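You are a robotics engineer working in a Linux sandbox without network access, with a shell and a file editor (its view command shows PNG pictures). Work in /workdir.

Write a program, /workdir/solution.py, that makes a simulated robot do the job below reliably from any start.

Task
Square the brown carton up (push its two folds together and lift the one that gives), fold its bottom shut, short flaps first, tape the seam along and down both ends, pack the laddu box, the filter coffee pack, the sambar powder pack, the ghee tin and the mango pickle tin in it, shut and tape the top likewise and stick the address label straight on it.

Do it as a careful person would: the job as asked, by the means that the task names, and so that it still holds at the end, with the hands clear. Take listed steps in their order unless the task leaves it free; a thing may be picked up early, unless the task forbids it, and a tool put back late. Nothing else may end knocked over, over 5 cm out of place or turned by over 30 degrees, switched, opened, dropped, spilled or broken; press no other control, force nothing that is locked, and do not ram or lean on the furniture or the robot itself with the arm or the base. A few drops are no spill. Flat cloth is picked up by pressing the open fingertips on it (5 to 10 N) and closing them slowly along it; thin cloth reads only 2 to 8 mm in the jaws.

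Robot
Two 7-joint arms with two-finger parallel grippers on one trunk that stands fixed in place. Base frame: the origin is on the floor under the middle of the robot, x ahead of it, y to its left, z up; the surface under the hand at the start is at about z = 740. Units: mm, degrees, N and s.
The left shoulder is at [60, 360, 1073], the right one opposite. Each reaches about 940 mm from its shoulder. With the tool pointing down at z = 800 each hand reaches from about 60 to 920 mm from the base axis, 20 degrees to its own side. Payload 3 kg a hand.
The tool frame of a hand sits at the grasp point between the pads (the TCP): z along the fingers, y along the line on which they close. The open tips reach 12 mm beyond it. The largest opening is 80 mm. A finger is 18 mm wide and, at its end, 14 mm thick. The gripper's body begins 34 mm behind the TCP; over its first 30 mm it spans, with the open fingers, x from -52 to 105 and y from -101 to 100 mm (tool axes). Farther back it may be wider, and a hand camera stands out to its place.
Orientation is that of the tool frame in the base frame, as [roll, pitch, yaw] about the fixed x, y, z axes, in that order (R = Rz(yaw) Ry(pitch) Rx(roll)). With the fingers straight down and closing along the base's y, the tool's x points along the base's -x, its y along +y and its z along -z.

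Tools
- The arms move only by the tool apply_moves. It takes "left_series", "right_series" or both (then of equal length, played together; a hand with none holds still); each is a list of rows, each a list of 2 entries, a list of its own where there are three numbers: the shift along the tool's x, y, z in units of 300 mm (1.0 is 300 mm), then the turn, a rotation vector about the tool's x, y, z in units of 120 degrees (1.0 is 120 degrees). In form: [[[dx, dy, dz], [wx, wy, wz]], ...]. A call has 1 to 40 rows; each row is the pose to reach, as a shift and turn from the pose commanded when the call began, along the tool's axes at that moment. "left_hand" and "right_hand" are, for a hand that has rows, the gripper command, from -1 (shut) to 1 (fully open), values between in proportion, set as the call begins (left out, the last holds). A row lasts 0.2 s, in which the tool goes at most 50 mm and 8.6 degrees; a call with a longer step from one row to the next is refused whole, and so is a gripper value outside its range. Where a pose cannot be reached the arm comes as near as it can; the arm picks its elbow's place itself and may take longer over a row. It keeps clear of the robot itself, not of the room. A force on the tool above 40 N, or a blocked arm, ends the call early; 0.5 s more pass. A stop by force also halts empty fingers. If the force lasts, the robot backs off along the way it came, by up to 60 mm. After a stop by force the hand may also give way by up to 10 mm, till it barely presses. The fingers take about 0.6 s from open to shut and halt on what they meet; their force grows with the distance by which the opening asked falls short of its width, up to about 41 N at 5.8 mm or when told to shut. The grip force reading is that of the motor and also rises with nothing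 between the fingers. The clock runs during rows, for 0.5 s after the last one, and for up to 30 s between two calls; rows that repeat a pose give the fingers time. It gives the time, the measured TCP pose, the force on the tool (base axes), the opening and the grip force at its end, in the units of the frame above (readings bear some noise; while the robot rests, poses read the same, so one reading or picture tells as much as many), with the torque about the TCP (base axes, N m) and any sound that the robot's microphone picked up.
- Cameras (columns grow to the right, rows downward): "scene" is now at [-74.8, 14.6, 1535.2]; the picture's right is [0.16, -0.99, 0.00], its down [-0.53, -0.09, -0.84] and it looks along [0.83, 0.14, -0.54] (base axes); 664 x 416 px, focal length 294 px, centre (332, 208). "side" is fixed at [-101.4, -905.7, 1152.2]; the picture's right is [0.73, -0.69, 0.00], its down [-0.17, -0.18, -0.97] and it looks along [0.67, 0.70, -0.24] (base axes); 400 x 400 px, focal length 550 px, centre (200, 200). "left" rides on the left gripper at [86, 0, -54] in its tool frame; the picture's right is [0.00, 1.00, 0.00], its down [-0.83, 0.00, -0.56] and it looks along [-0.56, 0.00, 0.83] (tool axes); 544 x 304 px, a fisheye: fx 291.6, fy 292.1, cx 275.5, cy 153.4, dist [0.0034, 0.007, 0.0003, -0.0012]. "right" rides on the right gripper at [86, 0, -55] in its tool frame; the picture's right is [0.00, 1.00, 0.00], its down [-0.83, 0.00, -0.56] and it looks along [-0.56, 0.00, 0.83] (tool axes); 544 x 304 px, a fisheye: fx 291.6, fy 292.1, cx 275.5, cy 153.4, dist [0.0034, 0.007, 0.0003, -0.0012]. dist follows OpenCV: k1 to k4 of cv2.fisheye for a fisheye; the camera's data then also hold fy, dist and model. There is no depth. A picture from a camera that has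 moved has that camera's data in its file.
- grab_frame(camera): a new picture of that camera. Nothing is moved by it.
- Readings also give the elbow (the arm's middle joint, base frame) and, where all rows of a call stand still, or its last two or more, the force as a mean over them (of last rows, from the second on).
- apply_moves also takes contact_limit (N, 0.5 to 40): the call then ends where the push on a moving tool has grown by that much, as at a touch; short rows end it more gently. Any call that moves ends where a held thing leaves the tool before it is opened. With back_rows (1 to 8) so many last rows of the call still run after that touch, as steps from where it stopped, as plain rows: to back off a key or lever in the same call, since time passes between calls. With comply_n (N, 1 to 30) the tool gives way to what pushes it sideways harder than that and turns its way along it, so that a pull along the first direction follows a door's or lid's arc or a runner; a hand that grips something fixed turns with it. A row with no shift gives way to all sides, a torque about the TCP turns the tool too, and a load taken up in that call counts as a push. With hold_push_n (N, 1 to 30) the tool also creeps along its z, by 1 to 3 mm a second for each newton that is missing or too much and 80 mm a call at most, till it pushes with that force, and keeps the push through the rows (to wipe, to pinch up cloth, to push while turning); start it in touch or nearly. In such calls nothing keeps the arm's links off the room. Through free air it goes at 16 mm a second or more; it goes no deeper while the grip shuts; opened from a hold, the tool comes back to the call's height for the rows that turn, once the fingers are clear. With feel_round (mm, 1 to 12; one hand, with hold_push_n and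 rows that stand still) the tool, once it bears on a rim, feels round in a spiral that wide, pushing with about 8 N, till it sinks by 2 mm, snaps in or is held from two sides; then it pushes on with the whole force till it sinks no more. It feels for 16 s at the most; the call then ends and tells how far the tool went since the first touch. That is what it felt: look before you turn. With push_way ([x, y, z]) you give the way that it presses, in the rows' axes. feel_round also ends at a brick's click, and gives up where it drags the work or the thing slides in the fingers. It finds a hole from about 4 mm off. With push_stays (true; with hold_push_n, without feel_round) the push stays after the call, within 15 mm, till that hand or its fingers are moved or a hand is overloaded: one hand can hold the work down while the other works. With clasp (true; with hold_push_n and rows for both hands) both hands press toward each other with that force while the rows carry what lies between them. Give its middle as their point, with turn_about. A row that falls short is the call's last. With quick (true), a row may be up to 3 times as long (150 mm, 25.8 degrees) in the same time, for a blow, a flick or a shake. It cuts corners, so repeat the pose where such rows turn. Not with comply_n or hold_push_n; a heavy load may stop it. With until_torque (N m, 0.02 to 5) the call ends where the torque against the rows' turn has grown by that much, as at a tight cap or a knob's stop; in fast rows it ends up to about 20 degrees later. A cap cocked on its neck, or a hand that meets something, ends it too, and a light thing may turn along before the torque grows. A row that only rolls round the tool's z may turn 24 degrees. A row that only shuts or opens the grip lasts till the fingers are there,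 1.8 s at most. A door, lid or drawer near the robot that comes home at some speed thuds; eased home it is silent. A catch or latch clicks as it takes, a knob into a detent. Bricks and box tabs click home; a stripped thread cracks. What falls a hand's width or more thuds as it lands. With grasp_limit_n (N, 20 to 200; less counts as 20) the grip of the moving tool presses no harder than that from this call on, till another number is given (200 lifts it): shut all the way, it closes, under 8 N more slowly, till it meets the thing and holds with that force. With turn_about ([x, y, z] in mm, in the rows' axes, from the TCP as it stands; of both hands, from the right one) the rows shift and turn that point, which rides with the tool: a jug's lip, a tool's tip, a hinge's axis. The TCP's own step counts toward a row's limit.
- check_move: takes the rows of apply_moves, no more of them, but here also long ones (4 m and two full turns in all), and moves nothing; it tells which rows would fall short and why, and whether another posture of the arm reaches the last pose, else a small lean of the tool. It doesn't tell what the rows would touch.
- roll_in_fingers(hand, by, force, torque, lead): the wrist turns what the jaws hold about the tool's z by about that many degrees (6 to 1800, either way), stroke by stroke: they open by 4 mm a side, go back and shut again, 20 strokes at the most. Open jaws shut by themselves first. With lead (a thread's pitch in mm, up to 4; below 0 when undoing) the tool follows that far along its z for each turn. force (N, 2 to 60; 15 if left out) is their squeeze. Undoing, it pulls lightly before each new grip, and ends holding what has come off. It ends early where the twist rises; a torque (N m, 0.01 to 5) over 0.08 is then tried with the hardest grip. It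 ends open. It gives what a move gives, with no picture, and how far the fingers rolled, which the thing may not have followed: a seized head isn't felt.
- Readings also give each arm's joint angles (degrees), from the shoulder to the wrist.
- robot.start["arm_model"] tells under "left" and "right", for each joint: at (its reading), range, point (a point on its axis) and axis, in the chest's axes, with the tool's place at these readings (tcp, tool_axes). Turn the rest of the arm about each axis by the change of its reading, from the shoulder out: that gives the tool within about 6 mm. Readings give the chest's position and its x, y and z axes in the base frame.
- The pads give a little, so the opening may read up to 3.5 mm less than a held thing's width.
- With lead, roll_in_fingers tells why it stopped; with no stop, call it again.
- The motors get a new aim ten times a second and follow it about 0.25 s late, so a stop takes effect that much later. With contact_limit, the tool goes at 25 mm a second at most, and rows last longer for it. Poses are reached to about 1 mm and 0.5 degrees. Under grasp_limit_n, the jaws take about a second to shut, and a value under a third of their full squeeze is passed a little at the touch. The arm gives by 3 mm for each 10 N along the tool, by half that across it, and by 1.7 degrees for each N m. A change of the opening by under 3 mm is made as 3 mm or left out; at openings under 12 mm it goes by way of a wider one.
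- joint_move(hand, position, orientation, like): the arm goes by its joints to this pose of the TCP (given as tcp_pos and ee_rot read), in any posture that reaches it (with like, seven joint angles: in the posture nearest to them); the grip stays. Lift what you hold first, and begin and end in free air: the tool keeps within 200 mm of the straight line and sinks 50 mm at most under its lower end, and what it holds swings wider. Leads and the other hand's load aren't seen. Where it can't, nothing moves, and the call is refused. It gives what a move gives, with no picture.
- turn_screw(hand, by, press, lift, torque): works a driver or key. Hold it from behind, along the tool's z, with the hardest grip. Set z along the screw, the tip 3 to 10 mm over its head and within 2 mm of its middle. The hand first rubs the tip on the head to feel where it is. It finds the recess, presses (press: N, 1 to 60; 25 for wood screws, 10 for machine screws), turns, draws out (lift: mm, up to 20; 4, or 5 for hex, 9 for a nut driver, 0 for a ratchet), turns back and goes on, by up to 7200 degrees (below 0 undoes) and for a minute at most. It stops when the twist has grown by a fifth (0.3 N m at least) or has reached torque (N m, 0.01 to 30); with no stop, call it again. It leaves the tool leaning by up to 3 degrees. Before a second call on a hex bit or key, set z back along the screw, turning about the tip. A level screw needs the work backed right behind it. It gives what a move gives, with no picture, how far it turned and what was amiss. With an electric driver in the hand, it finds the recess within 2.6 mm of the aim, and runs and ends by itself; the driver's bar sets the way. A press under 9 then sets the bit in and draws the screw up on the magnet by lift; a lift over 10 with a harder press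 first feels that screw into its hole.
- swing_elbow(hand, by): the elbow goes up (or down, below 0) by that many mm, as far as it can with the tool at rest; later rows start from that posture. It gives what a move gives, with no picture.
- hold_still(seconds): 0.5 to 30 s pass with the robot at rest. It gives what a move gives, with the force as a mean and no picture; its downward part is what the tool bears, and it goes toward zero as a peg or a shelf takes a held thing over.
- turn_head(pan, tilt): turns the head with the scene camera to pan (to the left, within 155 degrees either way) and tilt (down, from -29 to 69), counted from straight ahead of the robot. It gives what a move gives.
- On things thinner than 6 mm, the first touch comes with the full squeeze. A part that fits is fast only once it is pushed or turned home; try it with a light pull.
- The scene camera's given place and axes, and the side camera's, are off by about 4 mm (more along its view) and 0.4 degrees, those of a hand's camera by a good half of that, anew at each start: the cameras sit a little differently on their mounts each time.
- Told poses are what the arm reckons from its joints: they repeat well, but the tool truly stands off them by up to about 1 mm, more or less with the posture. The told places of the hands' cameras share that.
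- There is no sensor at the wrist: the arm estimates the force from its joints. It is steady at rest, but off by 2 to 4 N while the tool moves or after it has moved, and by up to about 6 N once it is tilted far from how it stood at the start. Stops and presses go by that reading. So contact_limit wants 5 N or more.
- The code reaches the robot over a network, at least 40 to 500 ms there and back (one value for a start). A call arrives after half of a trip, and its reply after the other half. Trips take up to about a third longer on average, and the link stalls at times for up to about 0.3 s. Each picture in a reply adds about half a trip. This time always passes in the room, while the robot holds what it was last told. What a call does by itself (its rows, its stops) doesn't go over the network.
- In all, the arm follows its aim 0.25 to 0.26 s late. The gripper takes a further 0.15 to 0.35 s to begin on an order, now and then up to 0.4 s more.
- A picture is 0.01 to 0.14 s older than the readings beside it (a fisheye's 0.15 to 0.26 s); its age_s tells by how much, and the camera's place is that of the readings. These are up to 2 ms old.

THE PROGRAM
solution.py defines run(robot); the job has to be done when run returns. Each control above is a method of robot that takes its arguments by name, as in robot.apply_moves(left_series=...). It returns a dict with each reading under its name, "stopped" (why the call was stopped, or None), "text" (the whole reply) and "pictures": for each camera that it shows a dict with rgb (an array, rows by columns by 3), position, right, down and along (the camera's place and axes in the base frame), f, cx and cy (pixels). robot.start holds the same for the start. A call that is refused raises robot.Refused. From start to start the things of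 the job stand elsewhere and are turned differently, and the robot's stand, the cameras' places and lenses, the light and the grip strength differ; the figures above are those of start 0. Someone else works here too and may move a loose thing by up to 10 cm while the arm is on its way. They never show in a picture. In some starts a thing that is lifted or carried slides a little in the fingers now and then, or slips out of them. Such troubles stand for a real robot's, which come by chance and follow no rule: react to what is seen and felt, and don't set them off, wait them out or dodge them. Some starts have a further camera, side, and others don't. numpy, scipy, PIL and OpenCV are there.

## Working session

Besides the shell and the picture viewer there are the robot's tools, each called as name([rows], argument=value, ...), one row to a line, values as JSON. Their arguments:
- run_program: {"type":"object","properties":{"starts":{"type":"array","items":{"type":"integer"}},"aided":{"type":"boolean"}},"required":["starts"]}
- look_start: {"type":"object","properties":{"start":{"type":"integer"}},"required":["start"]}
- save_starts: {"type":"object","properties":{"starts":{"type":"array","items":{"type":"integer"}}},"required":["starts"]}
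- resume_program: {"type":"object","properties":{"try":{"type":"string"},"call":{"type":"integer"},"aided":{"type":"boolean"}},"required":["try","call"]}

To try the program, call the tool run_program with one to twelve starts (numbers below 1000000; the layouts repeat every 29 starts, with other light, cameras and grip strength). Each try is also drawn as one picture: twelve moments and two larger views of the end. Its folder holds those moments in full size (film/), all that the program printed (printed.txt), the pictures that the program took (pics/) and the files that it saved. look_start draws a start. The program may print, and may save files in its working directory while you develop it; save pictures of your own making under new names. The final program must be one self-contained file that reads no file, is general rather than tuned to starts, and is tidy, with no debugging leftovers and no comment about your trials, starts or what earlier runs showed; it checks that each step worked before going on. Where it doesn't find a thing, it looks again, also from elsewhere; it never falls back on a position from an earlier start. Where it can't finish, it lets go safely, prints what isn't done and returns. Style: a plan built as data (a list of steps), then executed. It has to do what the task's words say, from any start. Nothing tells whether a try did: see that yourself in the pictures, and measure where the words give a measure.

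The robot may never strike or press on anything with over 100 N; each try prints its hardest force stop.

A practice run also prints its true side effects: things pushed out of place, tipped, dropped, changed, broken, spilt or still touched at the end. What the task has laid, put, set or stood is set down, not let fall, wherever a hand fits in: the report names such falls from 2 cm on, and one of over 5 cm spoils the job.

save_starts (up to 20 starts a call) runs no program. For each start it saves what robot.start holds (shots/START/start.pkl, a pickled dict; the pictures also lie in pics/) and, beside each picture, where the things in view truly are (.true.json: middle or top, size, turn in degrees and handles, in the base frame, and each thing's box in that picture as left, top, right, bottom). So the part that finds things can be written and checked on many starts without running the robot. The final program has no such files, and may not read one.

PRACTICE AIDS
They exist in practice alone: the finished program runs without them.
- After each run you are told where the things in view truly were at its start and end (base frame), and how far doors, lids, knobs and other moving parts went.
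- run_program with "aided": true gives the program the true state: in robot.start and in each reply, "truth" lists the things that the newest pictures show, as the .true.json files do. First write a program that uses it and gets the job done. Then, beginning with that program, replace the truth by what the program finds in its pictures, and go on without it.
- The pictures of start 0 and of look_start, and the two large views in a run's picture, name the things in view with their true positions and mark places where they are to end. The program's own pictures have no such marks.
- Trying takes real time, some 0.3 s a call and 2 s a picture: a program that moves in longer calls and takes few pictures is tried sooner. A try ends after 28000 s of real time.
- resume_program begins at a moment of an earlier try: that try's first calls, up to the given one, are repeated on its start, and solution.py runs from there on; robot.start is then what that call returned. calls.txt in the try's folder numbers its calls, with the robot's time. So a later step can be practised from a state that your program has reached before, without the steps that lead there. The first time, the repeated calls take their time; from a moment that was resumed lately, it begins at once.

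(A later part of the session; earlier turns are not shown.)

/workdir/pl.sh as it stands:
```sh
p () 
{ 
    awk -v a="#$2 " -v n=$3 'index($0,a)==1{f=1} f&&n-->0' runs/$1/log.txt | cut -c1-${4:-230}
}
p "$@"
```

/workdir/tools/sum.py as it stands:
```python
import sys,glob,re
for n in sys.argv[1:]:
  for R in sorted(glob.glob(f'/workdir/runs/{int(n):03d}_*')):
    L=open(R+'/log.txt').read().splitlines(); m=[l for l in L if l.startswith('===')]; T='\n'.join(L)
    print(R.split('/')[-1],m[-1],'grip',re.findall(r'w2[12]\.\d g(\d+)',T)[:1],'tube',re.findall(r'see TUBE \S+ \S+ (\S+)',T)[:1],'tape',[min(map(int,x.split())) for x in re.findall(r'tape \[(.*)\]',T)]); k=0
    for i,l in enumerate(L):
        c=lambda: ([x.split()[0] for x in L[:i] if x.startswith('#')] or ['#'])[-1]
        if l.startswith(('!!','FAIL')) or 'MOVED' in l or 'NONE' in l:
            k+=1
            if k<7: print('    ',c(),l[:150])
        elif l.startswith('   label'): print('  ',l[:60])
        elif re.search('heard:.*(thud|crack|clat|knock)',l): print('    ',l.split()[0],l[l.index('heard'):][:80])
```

run_program(starts=[116,117,118,123,124,125,129,150,178], aided=true)

```text
start 116: the program ran to its end; ended at 879 s after 386 calls; force stops 0; side effects: none; picture: runs/114_start116/film.png
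truly, at the start (base frame, mm): brown carton middle [691.0, -83.0, 742.0], turned -103.0 degrees; laddu box middle [623.0, 234.0, 757.0], turned 3.0 degrees; brown carton inside top [648.0, -74.0, 818.0], turned -103.0 degrees; filter coffee pack middle [640.0, 134.0, 758.0], turned -11.0 degrees; sambar powder pack middle [863.0, 215.0, 755.0], turned 23.0 degrees; ghee tin middle [741.0, 135.0, 760.0], turned -68.0 degrees; mango pickle tin middle [884.0, 97.0, 760.0], turned -103.0 degrees; address label middle [912.0, -229.0, 815.0], turned -107.0 degrees; brown carton back wall middle [659.0, -230.0, 751.0], turned to 178.0 degrees (shut 90.0, open 0.0); brown carton back bottom flap middle [572.0, -210.0, 751.0], turned to 0.0 degrees (shut 90.0, open 0.0); brown carton back top flap middle [745.0, -249.0, 751.0], turned to 0.0 degrees (shut 90.0, open 0.0); brown carton right bottom flap middle [568.0, -245.0, 744.0], turned to -0.0 degrees (shut 90.0, open 0.0); brown carton left wall middle [699.0, -49.0, 748.0], turned to 2.0 degrees (shut 90.0, open 0.0); brown carton front bottom flap middle [605.0, -64.0, 742.0], turned to 0.0 degrees (shut 90.0, open 0.0); brown carton front top flap middle [778.0, -103.0, 742.0], turned to 0.0 degrees (shut 90.0, open 0.0); brown carton left bottom flap middle [616.0, -31.0, 748.0], turned to 0.0 degrees (shut 90.0, open 0.0)
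truly, at the end (base frame, mm): brown carton middle [756.0, 48.0, 792.0], turned -92.0 degrees; address label middle [649.0, 46.0, 845.0], turned -1.0 degrees; brown carton back top flap middle [641.0, 50.0, 843.0], turned to 90.2 degrees (shut 90.0, open 0.0); brown carton left top flap middle [682.0, 123.0, 839.0], turned to 89.9 degrees (shut 90.0, open 0.0); brown carton front top flap middle [718.0, 49.0, 843.0], turned to 90.2 degrees (shut 90.0, open 0.0); brown carton right top flap middle [677.0, -24.0, 839.0], turned to 89.9 degrees (shut 90.0, open 0.0); brown carton back wall middle [602.0, 52.0, 792.0], turned to 90.5 degrees (shut 90.0, open 0.0); brown carton left wall middle [683.0, 161.0, 792.0], turned to 89.5 degrees (shut 90.0, open 0.0); brown carton right wall middle [676.0, -62.0, 792.0], turned to 89.5 degrees (shut 90.0, open 0.0)
truly, parts that move: brown carton back wall turns from 90 (shut) to 0 (open) degrees: 178 at the start, 45.2 to 178 on the way, 90.5 at the end; brown carton back bottom flap turns from 90 (shut) to 0 (open) degrees: 0 at the start, 0 to 90.3 on the way, 90 at the end; brown carton back top flap turns from 90 (shut) to 0 (open) degrees: 0 at the start, -101.4 to 90.3 on the way, 90.2 at the end; brown carton right bottom flap turns from 90 (shut) to 0 (open) degrees: -0 at the start, -0 to 130.7 on the way, 89.7 at the end; brown carton left wall turns from 90 (shut) to 0 (open) degrees: 2 at the start, 2 to 134.8 on the way, 89.5 at the end; brown carton front bottom flap turns from 90 (shut) to 0 (open) degrees: 0 at the start, 0 to 90.3 on the way, 90 at the end; brown carton front top flap turns from 90 (shut) to 0 (open) degrees: 0 at the start, -102.1 to 90.3 on the way, 90.2 at the end; brown carton left bottom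 flap turns from 90 (shut) to 0 (open) degrees: 0 at the start, 0 to 142.9 on the way, 89.7 at the end

start 117: the program ran to its end; ended at 958 s after 426 calls; force stops 0; side effects: none; picture: runs/114_start117/film.png
truly, at the start (base frame, mm): brown carton middle [692.0, -106.0, 742.0], turned -77.0 degrees; laddu box middle [633.0, 288.0, 757.0], turned 5.0 degrees; brown carton inside top [649.0, -116.0, 818.0], turned -77.0 degrees; filter coffee pack middle [658.0, 123.0, 758.0], turned -9.0 degrees; sambar powder pack middle [823.0, 266.0, 755.0], turned -9.0 degrees; ghee tin middle [758.0, 144.0, 760.0], turned -66.0 degrees; mango pickle tin middle [868.0, 174.0, 760.0], turned -81.0 degrees; address label middle [894.0, -286.0, 815.0], turned -86.0 degrees; brown carton back bottom flap middle [638.0, -272.0, 751.0], turned to 0.0 degrees (shut 90.0, open 0.0); brown carton front bottom flap middle [606.0, -125.0, 742.0], turned to 0.0 degrees (shut 90.0, open 0.0); brown carton left bottom flap middle [602.0, -90.0, 748.0], turned to 0.0 degrees (shut 90.0, open 0.0); brown carton right bottom flap middle [650.0, -305.0, 744.0], turned to -0.0 degrees (shut 90.0, open 0.0); brown carton back wall middle [725.0, -252.0, 751.0], turned to 178.0 degrees (shut 90.0, open 0.0); brown carton left wall middle [685.0, -72.0, 748.0], turned to 2.0 degrees (shut 90.0, open 0.0); brown carton back top flap middle [812.0, -233.0, 751.0], turned to 0.0 degrees (shut 90.0, open 0.0); brown carton left top flap middle [767.0, -53.0, 748.0], turned to 0.0 degrees (shut 90.0, open 0.0)
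truly, at the end (base frame, mm): brown carton middle [755.0, -106.0, 792.0], turned -96.0 degrees; address label middle [647.0, -99.0, 845.0], turned -6.0 degrees; brown carton left top flap middle [687.0, -26.0, 839.0], turned to 89.9 degrees (shut 90.0, open 0.0); brown carton right top flap middle [669.0, -173.0, 839.0], turned to 89.9 degrees (shut 90.0, open 0.0); brown carton back top flap middle [640.0, -97.0, 843.0], turned to 90.2 degrees (shut 90.0, open 0.0); brown carton right wall middle [666.0, -211.0, 792.0], turned to 88.4 degrees (shut 90.0, open 0.0); brown carton left wall middle [691.0, 12.0, 792.0], turned to 88.4 degrees (shut 90.0, open 0.0); brown carton front top flap middle [717.0, -102.0, 843.0], turned to 90.2 degrees (shut 90.0, open 0.0); brown carton back wall middle [602.0, -93.0, 792.0], turned to 91.6 degrees (shut 90.0, open 0.0)
truly, parts that move: brown carton back bottom flap turns from 90 (shut) to 0 (open) degrees: 0 at the start, -0.3 to 90.3 on the way, 90 at the end; brown carton front bottom flap turns from 90 (shut) to 0 (open) degrees: 0 at the start, 0 to 90.3 on the way, 90 at the end; brown carton left bottom flap turns from 90 (shut) to 0 (open) degrees: 0 at the start, 0 to 137.1 on the way, 89.7 at the end; brown carton right bottom flap turns from 90 (shut) to 0 (open) degrees: -0 at the start, -0.1 to 139.8 on the way, 89.7 at the end; brown carton back wall turns from 90 (shut) to 0 (open) degrees: 178 at the start, 45 to 178 on the way, 91.6 at the end; brown carton left wall turns from 90 (shut) to 0 (open) degrees: 2 at the start, 2 to 135 on the way, 88.4 at the end; brown carton back top flap turns from 90 (shut) to 0 (open) degrees: 0 at the start, -101.1 to 90.3 on the way, 90.2 at the end; brown carton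 left top flap turns from 90 (shut) to 0 (open) degrees: 0 at the start, -102.7 to 103.1 on the way, 89.9 at the end
Trouble in 'tape the bottom': the arm stopped: stopped in row 16 (right hand): the held thing left the tool; the commanded pose is now the measured one

start 118: the program ran to its end; ended at 627 s after 290 calls; force stops 2, the hardest at 40 N; side effects: none; picture: runs/114_start118/film.png
truly, at the start (base frame, mm): brown carton middle [678.0, -86.0, 742.0], turned -83.0 degrees; laddu box middle [645.0, 296.0, 757.0], turned 11.0 degrees; brown carton inside top [634.0, -91.0, 818.0], turned -83.0 degrees; filter coffee pack middle [660.0, 121.0, 758.0], turned -2.0 degrees; sambar powder pack middle [839.0, 240.0, 755.0], turned -23.0 degrees; ghee tin middle [753.0, 148.0, 760.0], turned -94.0 degrees; mango pickle tin middle [843.0, 135.0, 760.0], turned -89.0 degrees; address label middle [901.0, -281.0, 815.0], turned -118.0 degrees; brown carton back bottom flap middle [608.0, -245.0, 751.0], turned to 0.0 degrees (shut 90.0, open 0.0); brown carton back wall middle [696.0, -234.0, 751.0], turned to 178.0 degrees (shut 90.0, open 0.0); brown carton front bottom flap middle [590.0, -96.0, 742.0], turned to 0.0 degrees (shut 90.0, open 0.0); brown carton left bottom flap middle [590.0, -61.0, 748.0], turned to 0.0 degrees (shut 90.0, open 0.0); brown carton back top flap middle [784.0, -224.0, 751.0], turned to 0.0 degrees (shut 90.0, open 0.0); brown carton left wall middle [674.0, -51.0, 748.0], turned to 2.0 degrees (shut 90.0, open 0.0); brown carton front top flap middle [766.0, -75.0, 742.0], turned to 0.0 degrees (shut 90.0, open 0.0); brown carton left top flap middle [758.0, -41.0, 748.0], turned to 0.0 degrees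 (shut 90.0, open 0.0)
truly, at the end (base frame, mm): brown carton middle [594.0, 68.0, 866.0], turned -93.0 degrees; laddu box middle [645.0, 296.0, 757.0], turned 11.0 degrees; brown carton inside top [670.0, 65.0, 911.0], turned -93.0 degrees; filter coffee pack middle [664.0, 201.0, 758.0], turned -5.0 degrees; sambar powder pack middle [839.0, 240.0, 755.0], turned -23.0 degrees; ghee tin middle [762.0, 191.0, 760.0], turned -107.0 degrees; mango pickle tin middle [843.0, 135.0, 760.0], turned -89.0 degrees; address label middle [901.0, -281.0, 815.0], turned -118.0 degrees; brown carton front bottom flap middle [632.0, 66.0, 917.0], turned to 90.3 degrees (shut 90.0, open 0.0); brown carton left bottom flap middle [672.0, 135.0, 913.0], turned to 90.0 degrees (shut 90.0, open 0.0); brown carton back bottom flap middle [709.0, 57.0, 917.0], turned to 90.3 degrees (shut 90.0, open 0.0); brown carton right bottom flap middle [668.0, -12.0, 913.0], turned to 90.0 degrees (shut 90.0, open 0.0); brown carton left wall middle [675.0, 173.0, 866.0], turned to 87.7 degrees (shut 90.0, open 0.0); brown carton back wall middle [747.0, 55.0, 866.0], turned to 92.3 degrees (shut 90.0, open 0.0); brown carton right wall middle [665.0, -50.0, 866.0], turned to 87.7 degrees (shut 90.0, open 0.0); brown carton front top flap middle [594.0, 68.0, 778.0], turned to -0.2 degrees (shut 90.0, open 0.0)
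truly, parts that move: brown carton back bottom flap turns from 90 (shut) to 0 (open) degrees: 0 at the start, -0.6 to 90.3 on the way, 90.3 at the end; brown carton back wall turns from 90 (shut) to 0 (open) degrees: 178 at the start, 45 to 178 on the way, 92.3 at the end; brown carton front bottom flap turns from 90 (shut) to 0 (open) degrees: 0 at the start, 0 to 90.3 on the way, 90.3 at the end; brown carton left bottom flap turns from 90 (shut) to 0 (open) degrees: 0 at the start, 0 to 140.1 on the way, 90 at the end; brown carton back top flap turns from 90 (shut) to 0 (open) degrees: 0 at the start, -0.5 to 2 on the way, -0.5 at the end; brown carton left wall turns from 90 (shut) to 0 (open) degrees: 2 at the start, 2 to 135 on the way, 87.7 at the end; brown carton front top flap turns from 90 (shut) to 0 (open) degrees: 0 at the start, -0.2 to 1.8 on the way, -0.2 at the end; brown carton left top flap turns from 90 (shut) to 0 (open) degrees: 0 at the start, 0 to 1.3 on the way, 1.3 at the end
Trouble in 'tape the bottom': the arm stopped: stopped in row 19 (right hand): the held thing left the tool; the commanded pose is now the measured one
Trouble in 'tape the bottom': the arm stopped: stopped in row 12 (right hand): the force on the tool passed its limit at 40 N (the readings are from after the stop); the commanded pose is now the measured one
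Trouble in 'tape the bottom': the arm stopped: stopped in row 28 (right hand): the force on the tool passed its limit at 40 N (the readings are from after the stop); the commanded pose is now the measured one
Trouble in 'tape the bottom': the right hand fell short of its pose
Trouble in 'tape the bottom': the arm stopped: stopped in row 6 (right hand): the held thing left the tool; the commanded pose is now the measured one
Trouble in 'tape the bottom': the hand does not get to the tape gun's butt

start 123: the program ran to its end; ended at 1013 s after 436 calls; force stops 0; side effects: none; picture: runs/114_start123/film.png
truly, at the start (base frame, mm): brown carton middle [690.0, -77.0, 742.0], turned -105.0 degrees; laddu box middle [640.0, 273.0, 757.0], turned 21.0 degrees; brown carton inside top [647.0, -66.0, 818.0], turned -105.0 degrees; filter coffee pack middle [645.0, 107.0, 758.0], turned 4.0 degrees; sambar powder pack middle [819.0, 269.0, 755.0], turned -13.0 degrees; ghee tin middle [747.0, 169.0, 760.0], turned -93.0 degrees; mango pickle tin middle [841.0, 146.0, 760.0], turned -59.0 degrees; address label middle [897.0, -246.0, 815.0], turned -94.0 degrees; brown carton back wall middle [651.0, -222.0, 751.0], turned to 178.0 degrees (shut 90.0, open 0.0); brown carton back bottom flap middle [565.0, -199.0, 751.0], turned to 0.0 degrees (shut 90.0, open 0.0); brown carton back top flap middle [737.0, -245.0, 751.0], turned to 0.0 degrees (shut 90.0, open 0.0); brown carton left bottom flap middle [618.0, -21.0, 748.0], turned to 0.0 degrees (shut 90.0, open 0.0); brown carton front bottom flap middle [605.0, -54.0, 742.0], turned to 0.0 degrees (shut 90.0, open 0.0); brown carton left wall middle [700.0, -43.0, 748.0], turned to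 2.0 degrees (shut 90.0, open 0.0); brown carton front top flap middle [776.0, -101.0, 742.0], turned to 0.0 degrees (shut 90.0, open 0.0); brown carton left top flap middle [782.0, -66.0, 748.0], turned to 0.0 degrees (shut 90.0, open 0.0)
truly, at the end (base frame, mm): brown carton middle [759.0, -48.0, 792.0], turned -94.0 degrees; address label middle [649.0, -45.0, 845.0], turned -4.0 degrees; brown carton left top flap middle [688.0, 29.0, 839.0], turned to 89.9 degrees (shut 90.0, open 0.0); brown carton back top flap middle [643.0, -44.0, 843.0], turned to 90.2 degrees (shut 90.0, open 0.0); brown carton front top flap middle [721.0, -46.0, 843.0], turned to 90.2 degrees (shut 90.0, open 0.0); brown carton left wall middle [689.0, 67.0, 792.0], turned to 88.7 degrees (shut 90.0, open 0.0); brown carton right top flap middle [676.0, -118.0, 839.0], turned to 89.9 degrees (shut 90.0, open 0.0); brown carton back wall middle [605.0, -41.0, 792.0], turned to 91.3 degrees (shut 90.0, open 0.0); brown carton right wall middle [674.0, -156.0, 792.0], turned to 88.7 degrees (shut 90.0, open 0.0)
truly, parts that move: brown carton back wall turns from 90 (shut) to 0 (open) degrees: 178 at the start, 45 to 178 on the way, 91.3 at the end; brown carton back bottom flap turns from 90 (shut) to 0 (open) degrees: 0 at the start, -0.2 to 90.3 on the way, 90.1 at the end; brown carton back top flap turns from 90 (shut) to 0 (open) degrees: 0 at the start, -100.4 to 90.3 on the way, 90.2 at the end; brown carton left bottom flap turns from 90 (shut) to 0 (open) degrees: 0 at the start, 0 to 137.8 on the way, 89.7 at the end; brown carton front bottom flap turns from 90 (shut) to 0 (open) degrees: 0 at the start, 0 to 90.3 on the way, 90 at the end; brown carton left wall turns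 from 90 (shut) to 0 (open) degrees: 2 at the start, 2 to 135 on the way, 88.7 at the end; brown carton front top flap turns from 90 (shut) to 0 (open) degrees: 0 at the start, -101.5 to 90.3 on the way, 90.2 at the end; brown carton left top flap turns from 90 (shut) to 0 (open) degrees: 0 at the start, -103.2 to 101.1 on the way, 89.9 at the end
Trouble in 'tape the top': the arm stopped: stopped in row 21 (right hand): the held thing left the tool; the commanded pose is now the measured one

start 124: the program ran to its end; ended at 849 s after 369 calls; force stops 0; side effects: none; picture: runs/114_start124/film.png
truly, at the start (base frame, mm): laddu box middle [622.0, 257.0, 757.0], turned 33.0 degrees; brown carton inside top [664.0, -85.0, 818.0], turned -108.0 degrees; filter coffee pack middle [617.0, 112.0, 758.0], turned 15.0 degrees; sambar powder pack middle [824.0, 225.0, 755.0], turned 23.0 degrees; ghee tin middle [766.0, 112.0, 760.0], turned -89.0 degrees; mango pickle tin middle [852.0, 111.0, 760.0], turned -107.0 degrees; address label middle [944.0, -317.0, 815.0], turned -70.0 degrees; brown carton back bottom flap middle [576.0, -214.0, 751.0], turned to 0.0 degrees (shut 90.0, open 0.0); brown carton right bottom flap middle [569.0, -249.0, 744.0], turned to -0.0 degrees (shut 90.0, open 0.0); brown carton back wall middle [660.0, -241.0, 751.0], turned to 178.0 degrees (shut 90.0, open 0.0); brown carton right wall middle [649.0, -275.0, 744.0], turned to 2.0 degrees (shut 90.0, open 0.0); brown carton left bottom flap middle [637.0, -39.0, 748.0], turned to 0.0 degrees (shut 90.0, open 0.0); brown carton front bottom flap middle [622.0, -71.0, 742.0], turned to 0.0 degrees (shut 90.0, open 0.0); brown carton back top flap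 middle [745.0, -269.0, 751.0], turned to 0.0 degrees (shut 90.0, open 0.0); brown carton right top flap middle [730.0, -301.0, 744.0], turned to -0.0 degrees (shut 90.0, open 0.0); brown carton left wall middle [717.0, -65.0, 748.0], turned to 2.0 degrees (shut 90.0, open 0.0)
truly, at the end (base frame, mm): brown carton middle [755.0, -141.0, 792.0], turned -94.0 degrees; address label middle [647.0, -140.0, 845.0], turned -5.0 degrees; brown carton right top flap middle [673.0, -211.0, 839.0], turned to 89.7 degrees (shut 90.0, open 0.0); brown carton back top flap middle [640.0, -136.0, 843.0], turned to 90.0 degrees (shut 90.0, open 0.0); brown carton right wall middle [671.0, -249.0, 792.0], turned to 88.9 degrees (shut 90.0, open 0.0); brown carton left top flap middle [684.0, -64.0, 839.0], turned to 89.7 degrees (shut 90.0, open 0.0); brown carton front top flap middle [717.0, -139.0, 843.0], turned to 90.0 degrees (shut 90.0, open 0.0); brown carton left wall middle [686.0, -26.0, 792.0], turned to 88.9 degrees (shut 90.0, open 0.0); brown carton back wall middle [602.0, -134.0, 792.0], turned to 91.1 degrees (shut 90.0, open 0.0)
truly, parts that move: brown carton back bottom flap turns from 90 (shut) to 0 (open) degrees: 0 at the start, 0 to 90.3 on the way, 90 at the end; brown carton right bottom flap turns from 90 (shut) to 0 (open) degrees: -0 at the start, -0.1 to 139.3 on the way, 89.7 at the end; brown carton back wall turns from 90 (shut) to 0 (open) degrees: 178 at the start, 45 to 178 on the way, 91.1 at the end; brown carton right wall turns from 90 (shut) to 0 (open) degrees: 2 at the start, 2 to 135 on the way, 88.9 at the end; brown carton left bottom flap turns from 90 (shut) to 0 (open) degrees: 0 at the start, 0 to 135.6 on the way, 89.7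 at the end; brown carton front bottom flap turns from 90 (shut) to 0 (open) degrees: 0 at the start, 0 to 90.3 on the way, 90 at the end; brown carton back top flap turns from 90 (shut) to 0 (open) degrees: 0 at the start, -101.3 to 90.1 on the way, 90 at the end; brown carton right top flap turns from 90 (shut) to 0 (open) degrees: -0 at the start, -103.7 to 101.6 on the way, 89.7 at the end

start 125: the program ran to its end; ended at 987 s after 444 calls; force stops 0; side effects: none; picture: runs/114_start125/film.png
truly, at the start (base frame, mm): laddu box middle [657.0, 213.0, 757.0], turned -1.0 degrees; brown carton inside top [706.0, -75.0, 818.0], turned -120.0 degrees; filter coffee pack middle [613.0, 106.0, 758.0], turned -2.0 degrees; sambar powder pack middle [813.0, 245.0, 755.0], turned -13.0 degrees; ghee tin middle [715.0, 109.0, 760.0], turned -109.0 degrees; mango pickle tin middle [843.0, 130.0, 760.0], turned -78.0 degrees; address label middle [903.0, -305.0, 815.0], turned -82.0 degrees; brown carton back bottom flap middle [593.0, -183.0, 751.0], turned to 0.0 degrees (shut 90.0, open 0.0); brown carton right bottom flap middle [578.0, -215.0, 744.0], turned to -0.0 degrees (shut 90.0, open 0.0); brown carton back wall middle [670.0, -227.0, 751.0], turned to 178.0 degrees (shut 90.0, open 0.0); brown carton front bottom flap middle [667.0, -53.0, 742.0], turned to 0.0 degrees (shut 90.0, open 0.0); brown carton back top flap middle [747.0, -271.0, 751.0], turned to 0.0 degrees (shut 90.0, open 0.0); brown carton left bottom flap middle [688.0, -24.0, 748.0], turned to 0.0 degrees (shut 90.0, open 0.0); brown carton left wall middle [762.0, -67.0, 748.0], turned to 2.0 degrees (shut 90.0, open 0.0); brown carton front top flap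 middle [821.0, -141.0, 742.0], turned to 0.0 degrees (shut 90.0, open 0.0); brown carton left top flap middle [835.0, -109.0, 748.0], turned to 0.0 degrees (shut 90.0, open 0.0)
truly, at the end (base frame, mm): brown carton middle [756.0, -141.0, 792.0], turned -95.0 degrees; address label middle [646.0, -142.0, 845.0], turned -4.0 degrees; brown carton right top flap middle [672.0, -210.0, 839.0], turned to 89.7 degrees (shut 90.0, open 0.0); brown carton back top flap middle [640.0, -135.0, 843.0], turned to 90.0 degrees (shut 90.0, open 0.0); brown carton right wall middle [670.0, -248.0, 792.0], turned to 88.6 degrees (shut 90.0, open 0.0); brown carton left top flap middle [686.0, -63.0, 839.0], turned to 89.7 degrees (shut 90.0, open 0.0); brown carton front top flap middle [718.0, -138.0, 843.0], turned to 90.0 degrees (shut 90.0, open 0.0); brown carton left wall middle [688.0, -25.0, 792.0], turned to 88.6 degrees (shut 90.0, open 0.0); brown carton back wall middle [602.0, -132.0, 792.0], turned to 91.4 degrees (shut 90.0, open 0.0)
truly, parts that move: brown carton back bottom flap turns from 90 (shut) to 0 (open) degrees: 0 at the start, -0.1 to 90.3 on the way, 90 at the end; brown carton right bottom flap turns from 90 (shut) to 0 (open) degrees: -0 at the start, -0.1 to 142.1 on the way, 89.7 at the end; brown carton back wall turns from 90 (shut) to 0 (open) degrees: 178 at the start, 45 to 178 on the way, 91.4 at the end; brown carton front bottom flap turns from 90 (shut) to 0 (open) degrees: 0 at the start, 0 to 90.3 on the way, 90 at the end; brown carton back top flap turns from 90 (shut) to 0 (open) degrees: 0 at the start, -100.3 to 90.1 on the way, 90 at the end; brown carton left bottom flap turns from 90 (shut) to 0 (open) degrees: 0 at the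 start, 0 to 134.1 on the way, 89.7 at the end; brown carton left wall turns from 90 (shut) to 0 (open) degrees: 2 at the start, 2 to 135 on the way, 88.6 at the end; brown carton front top flap turns from 90 (shut) to 0 (open) degrees: 0 at the start, -101.6 to 90.1 on the way, 90 at the end
Trouble in 'tape the bottom': the arm stopped: stopped in row 18 (right hand): the held thing left the tool; the commanded pose is now the measured one

start 129: the program ran to its end; ended at 1080 s after 513 calls; force stops 1, the hardest at 40 N; side effects: none; picture: runs/114_start129/film.png
truly, at the start (base frame, mm): brown carton middle [650.0, -264.0, 742.0], turned -65.0 degrees; laddu box middle [649.0, 26.0, 757.0], turned 18.0 degrees; brown carton inside top [610.0, -284.0, 818.0], turned -65.0 degrees; filter coffee pack middle [606.0, -88.0, 758.0], turned -13.0 degrees; sambar powder pack middle [790.0, 79.0, 755.0], turned -3.0 degrees; ghee tin middle [768.0, -72.0, 760.0], turned -116.0 degrees; mango pickle tin middle [887.0, -29.0, 760.0], turned -111.0 degrees; address label middle [914.0, -451.0, 815.0], turned -103.0 degrees; brown carton left bottom flap middle [558.0, -269.0, 748.0], turned to 0.0 degrees (shut 90.0, open 0.0); brown carton front bottom flap middle [570.0, -303.0, 742.0], turned to 0.0 degrees (shut 90.0, open 0.0); brown carton left wall middle [635.0, -233.0, 748.0], turned to 2.0 degrees (shut 90.0, open 0.0); brown carton back bottom flap middle [634.0, -438.0, 751.0], turned to 0.0 degrees (shut 90.0, open 0.0); brown carton right bottom flap middle [653.0, -468.0, 744.0], turned to -0.0 degrees (shut 90.0, open 0.0); brown carton left top flap middle [711.0, -196.0, 748.0], turned to 0.0 degrees (shut 90.0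, open 0.0); brown carton back wall middle [714.0, -400.0, 751.0], turned to 178.0 degrees (shut 90.0, open 0.0); brown carton front top flap middle [730.0, -226.0, 742.0], turned to 0.0 degrees (shut 90.0, open 0.0)
truly, at the end (base frame, mm): brown carton middle [755.0, -141.0, 792.0], turned -96.0 degrees; address label middle [646.0, -145.0, 845.0], turned -5.0 degrees; brown carton right top flap middle [669.0, -209.0, 839.0], turned to 89.7 degrees (shut 90.0, open 0.0); brown carton back top flap middle [639.0, -135.0, 843.0], turned to 90.0 degrees (shut 90.0, open 0.0); brown carton left top flap middle [686.0, -63.0, 839.0], turned to 89.7 degrees (shut 90.0, open 0.0); brown carton right wall middle [667.0, -248.0, 792.0], turned to 87.6 degrees (shut 90.0, open 0.0); brown carton front top flap middle [717.0, -137.0, 843.0], turned to 90.0 degrees (shut 90.0, open 0.0); brown carton left wall middle [689.0, -25.0, 792.0], turned to 87.6 degrees (shut 90.0, open 0.0); brown carton back wall middle [601.0, -132.0, 792.0], turned to 92.4 degrees (shut 90.0, open 0.0)
truly, parts that move: brown carton left bottom flap turns from 90 (shut) to 0 (open) degrees: 0 at the start, 0 to 130.6 on the way, 89.7 at the end; brown carton front bottom flap turns from 90 (shut) to 0 (open) degrees: 0 at the start, 0 to 90.3 on the way, 90 at the end; brown carton left wall turns from 90 (shut) to 0 (open) degrees: 2 at the start, 2 to 135 on the way, 87.6 at the end; brown carton back bottom flap turns from 90 (shut) to 0 (open) degrees: 0 at the start, 0 to 90.3 on the way, 90 at the end; brown carton right bottom flap turns from 90 (shut) to 0 (open) degrees: -0 at the start, -0.1 to 143.6 on the way, 89.7 at the end; brown carton left top flap turns from 90 (shut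) to 0 (open) degrees: 0 at the start, -102.8 to 100.8 on the way, 89.7 at the end; brown carton back wall turns from 90 (shut) to 0 (open) degrees: 178 at the start, 45 to 178 on the way, 92.4 at the end; brown carton front top flap turns from 90 (shut) to 0 (open) degrees: 0 at the start, -101.1 to 90.1 on the way, 90 at the end
Trouble in 'clear the work area': the arm stopped: stopped in row 5 (left hand): the held thing left the tool; the commanded pose is now the measured one
Trouble in 'stick the label on': the arm stopped: stopped in row 3 (right hand): the force on the tool passed its limit at 40 N (the readings are from after the stop); the commanded pose is now the measured one

start 150: the program ran to its end; ended at 945 s after 434 calls; force stops 0; side effects: none; picture: runs/114_start150/film.png
truly, at the start (base frame, mm): brown carton middle [678.0, -94.0, 742.0], turned -96.0 degrees; laddu box middle [629.0, 221.0, 757.0], turned -1.0 degrees; brown carton inside top [634.0, -90.0, 818.0], turned -96.0 degrees; filter coffee pack middle [651.0, 107.0, 758.0], turned 5.0 degrees; sambar powder pack middle [868.0, 180.0, 755.0], turned 28.0 degrees; ghee tin middle [756.0, 130.0, 760.0], turned -103.0 degrees; mango pickle tin middle [889.0, 64.0, 760.0], turned -63.0 degrees; address label middle [914.0, -191.0, 815.0], turned -107.0 degrees; brown carton back bottom flap middle [574.0, -234.0, 751.0], turned to 0.0 degrees (shut 90.0, open 0.0); brown carton back wall middle [663.0, -243.0, 751.0], turned to 178.0 degrees (shut 90.0, open 0.0); brown carton back top flap middle [751.0, -252.0, 751.0], turned to 0.0 degrees (shut 90.0, open 0.0); brown carton front bottom flap middle [590.0, -85.0, 742.0], turned to 0.0 degrees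 (shut 90.0, open 0.0); brown carton left bottom flap middle [597.0, -51.0, 748.0], turned to 0.0 degrees (shut 90.0, open 0.0); brown carton left wall middle [681.0, -59.0, 748.0], turned to 2.0 degrees (shut 90.0, open 0.0); brown carton front top flap middle [766.0, -103.0, 742.0], turned to 0.0 degrees (shut 90.0, open 0.0); brown carton left top flap middle [766.0, -68.0, 748.0], turned to 0.0 degrees (shut 90.0, open 0.0)
truly, at the end (base frame, mm): brown carton middle [765.0, 87.0, 792.0], turned -94.0 degrees; address label middle [655.0, 88.0, 845.0], turned -4.0 degrees; brown carton back top flap middle [650.0, 93.0, 843.0], turned to 90.2 degrees (shut 90.0, open 0.0); brown carton left top flap middle [694.0, 165.0, 839.0], turned to 89.9 degrees (shut 90.0, open 0.0); brown carton front top flap middle [727.0, 90.0, 843.0], turned to 90.2 degrees (shut 90.0, open 0.0); brown carton right top flap middle [682.0, 18.0, 839.0], turned to 89.9 degrees (shut 90.0, open 0.0); brown carton back wall middle [612.0, 96.0, 792.0], turned to 91.1 degrees (shut 90.0, open 0.0); brown carton left wall middle [697.0, 203.0, 792.0], turned to 88.9 degrees (shut 90.0, open 0.0); brown carton right wall middle [680.0, -20.0, 792.0], turned to 88.9 degrees (shut 90.0, open 0.0); red tape gun middle [772.0, -465.0, 769.0], turned -6.0 degrees
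truly, parts that move: brown carton back bottom flap turns from 90 (shut) to 0 (open) degrees: 0 at the start, 0 to 90.3 on the way, 90 at the end; brown carton back wall turns from 90 (shut) to 0 (open) degrees: 178 at the start, 45 to 178 on the way, 91.1 at the end; brown carton back top flap turns from 90 (shut) to 0 (open) degrees: 0 at the start, -100.4 to 90.2 on the way, 90.2 at the end; brown carton front bottom flap turns from 90 (shut) to 0 (open) degrees: 0 at the start, 0 to 90.3 on the way, 90 at the end; brown carton left bottom flap turns from 90 (shut) to 0 (open) degrees: 0 at the start, 0 to 136.7 on the way, 89.7 at the end; brown carton left wall turns from 90 (shut) to 0 (open) degrees: 2 at the start, 2 to 135 on the way, 88.9 at the end; brown carton front top flap turns from 90 (shut) to 0 (open) degrees: 0 at the start, -101.3 to 90.2 on the way, 90.2 at the end; brown carton left top flap turns from 90 (shut) to 0 (open) degrees: 0 at the start, -103.2 to 101.7 on the way, 89.9 at the end
Trouble in 'pack the sambar powder pack': the sambar powder pack is not square in the jaws

start 178: the program ran to its end; ended at 1156 s after 479 calls; force stops 1, the hardest at 40 N; side effects: none; picture: runs/114_start178/film.png
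truly, at the start (base frame, mm): brown carton middle [671.0, -129.0, 742.0], turned -88.0 degrees; laddu box middle [702.0, 211.0, 757.0], turned -15.0 degrees; brown carton inside top [627.0, -130.0, 818.0], turned -88.0 degrees; filter coffee pack middle [702.0, 62.0, 758.0], turned 18.0 degrees; sambar powder pack middle [828.0, 226.0, 755.0], turned -6.0 degrees; ghee tin middle [804.0, 50.0, 760.0], turned -96.0 degrees; mango pickle tin middle [881.0, 113.0, 760.0], turned -80.0 degrees; address label middle [963.0, -311.0, 815.0], turned -118.0 degrees; brown carton back bottom flap middle [587.0, -281.0, 751.0], turned to 0.0 degrees (shut 90.0, open 0.0); brown carton front bottom flap middle [582.0, -132.0, 742.0], turned to 0.0 degrees (shut 90.0, open 0.0); brown carton left bottom flap middle [585.0, -96.0, 748.0], turned to 0.0 degrees (shut 90.0, open 0.0); brown carton back wall middle [676.0, -278.0, 751.0], turned to 178.0 degrees (shut 90.0, open 0.0); brown carton left wall middle [670.0, -94.0, 748.0], turned to 2.0 degrees (shut 90.0, open 0.0); brown carton back top flap middle [765.0, -275.0, 751.0], turned to 0.0 degrees (shut 90.0, open 0.0); brown carton front top flap middle [760.0, -126.0, 742.0], turned to 0.0 degrees (shut 90.0, open 0.0); brown carton left top flap middle [755.0, -91.0, 748.0], turned to 0.0 degrees (shut 90.0, open 0.0)
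truly, at the end (base frame, mm): brown carton middle [760.0, 60.0, 792.0], turned -94.0 degrees; address label middle [645.0, 64.0, 845.0], turned -5.0 degrees; brown carton back top flap middle [645.0, 65.0, 843.0], turned to 90.0 degrees (shut 90.0, open 0.0); brown carton left top flap middle [690.0, 137.0, 839.0], turned to 89.7 degrees (shut 90.0, open 0.0); brown carton front top flap middle [722.0, 62.0, 843.0], turned to 90.0 degrees (shut 90.0, open 0.0); brown carton right top flap middle [677.0, -10.0, 839.0], turned to 89.7 degrees (shut 90.0, open 0.0); brown carton back wall middle [607.0, 68.0, 792.0], turned to 91.4 degrees (shut 90.0, open 0.0); brown carton left wall middle [692.0, 175.0, 792.0], turned to 88.6 degrees (shut 90.0, open 0.0); brown carton right wall middle [675.0, -48.0, 792.0], turned to 88.6 degrees (shut 90.0, open 0.0)
truly, parts that move: brown carton back bottom flap turns from 90 (shut) to 0 (open) degrees: 0 at the start, 0 to 90.3 on the way, 90 at the end; brown carton front bottom flap turns from 90 (shut) to 0 (open) degrees: 0 at the start, 0 to 90.3 on the way, 90 at the end; brown carton left bottom flap turns from 90 (shut) to 0 (open) degrees: 0 at the start, 0 to 143.8 on the way, 89.7 at the end; brown carton back wall turns from 90 (shut) to 0 (open) degrees: 178 at the start, 45 to 178 on the way, 91.4 at the end; brown carton left wall turns from 90 (shut) to 0 (open) degrees: 2 at the start, 2 to 135 on the way, 88.6 at the end; brown carton back top flap turns from 90 (shut) to 0 (open) degrees: 0 at the start, -101.1 to 90 on the way, 90 at the end; brown carton front top flap turns from 90 (shut) to 0 (open) degrees: 0 at the start, -100.4 to 90 on the way, 90 at the end; brown carton left top flap turns from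 90 (shut) to 0 (open) degrees: 0 at the start, -103.7 to 101.9 on the way, 89.7 at the end
Trouble in 'clear the work area': the fingers do not get round the filter coffee pack
Trouble in 'pack the sambar powder pack': the arm stopped: stopped in row 8 (left hand): the held thing left the tool; the commanded pose is now the measured one
```

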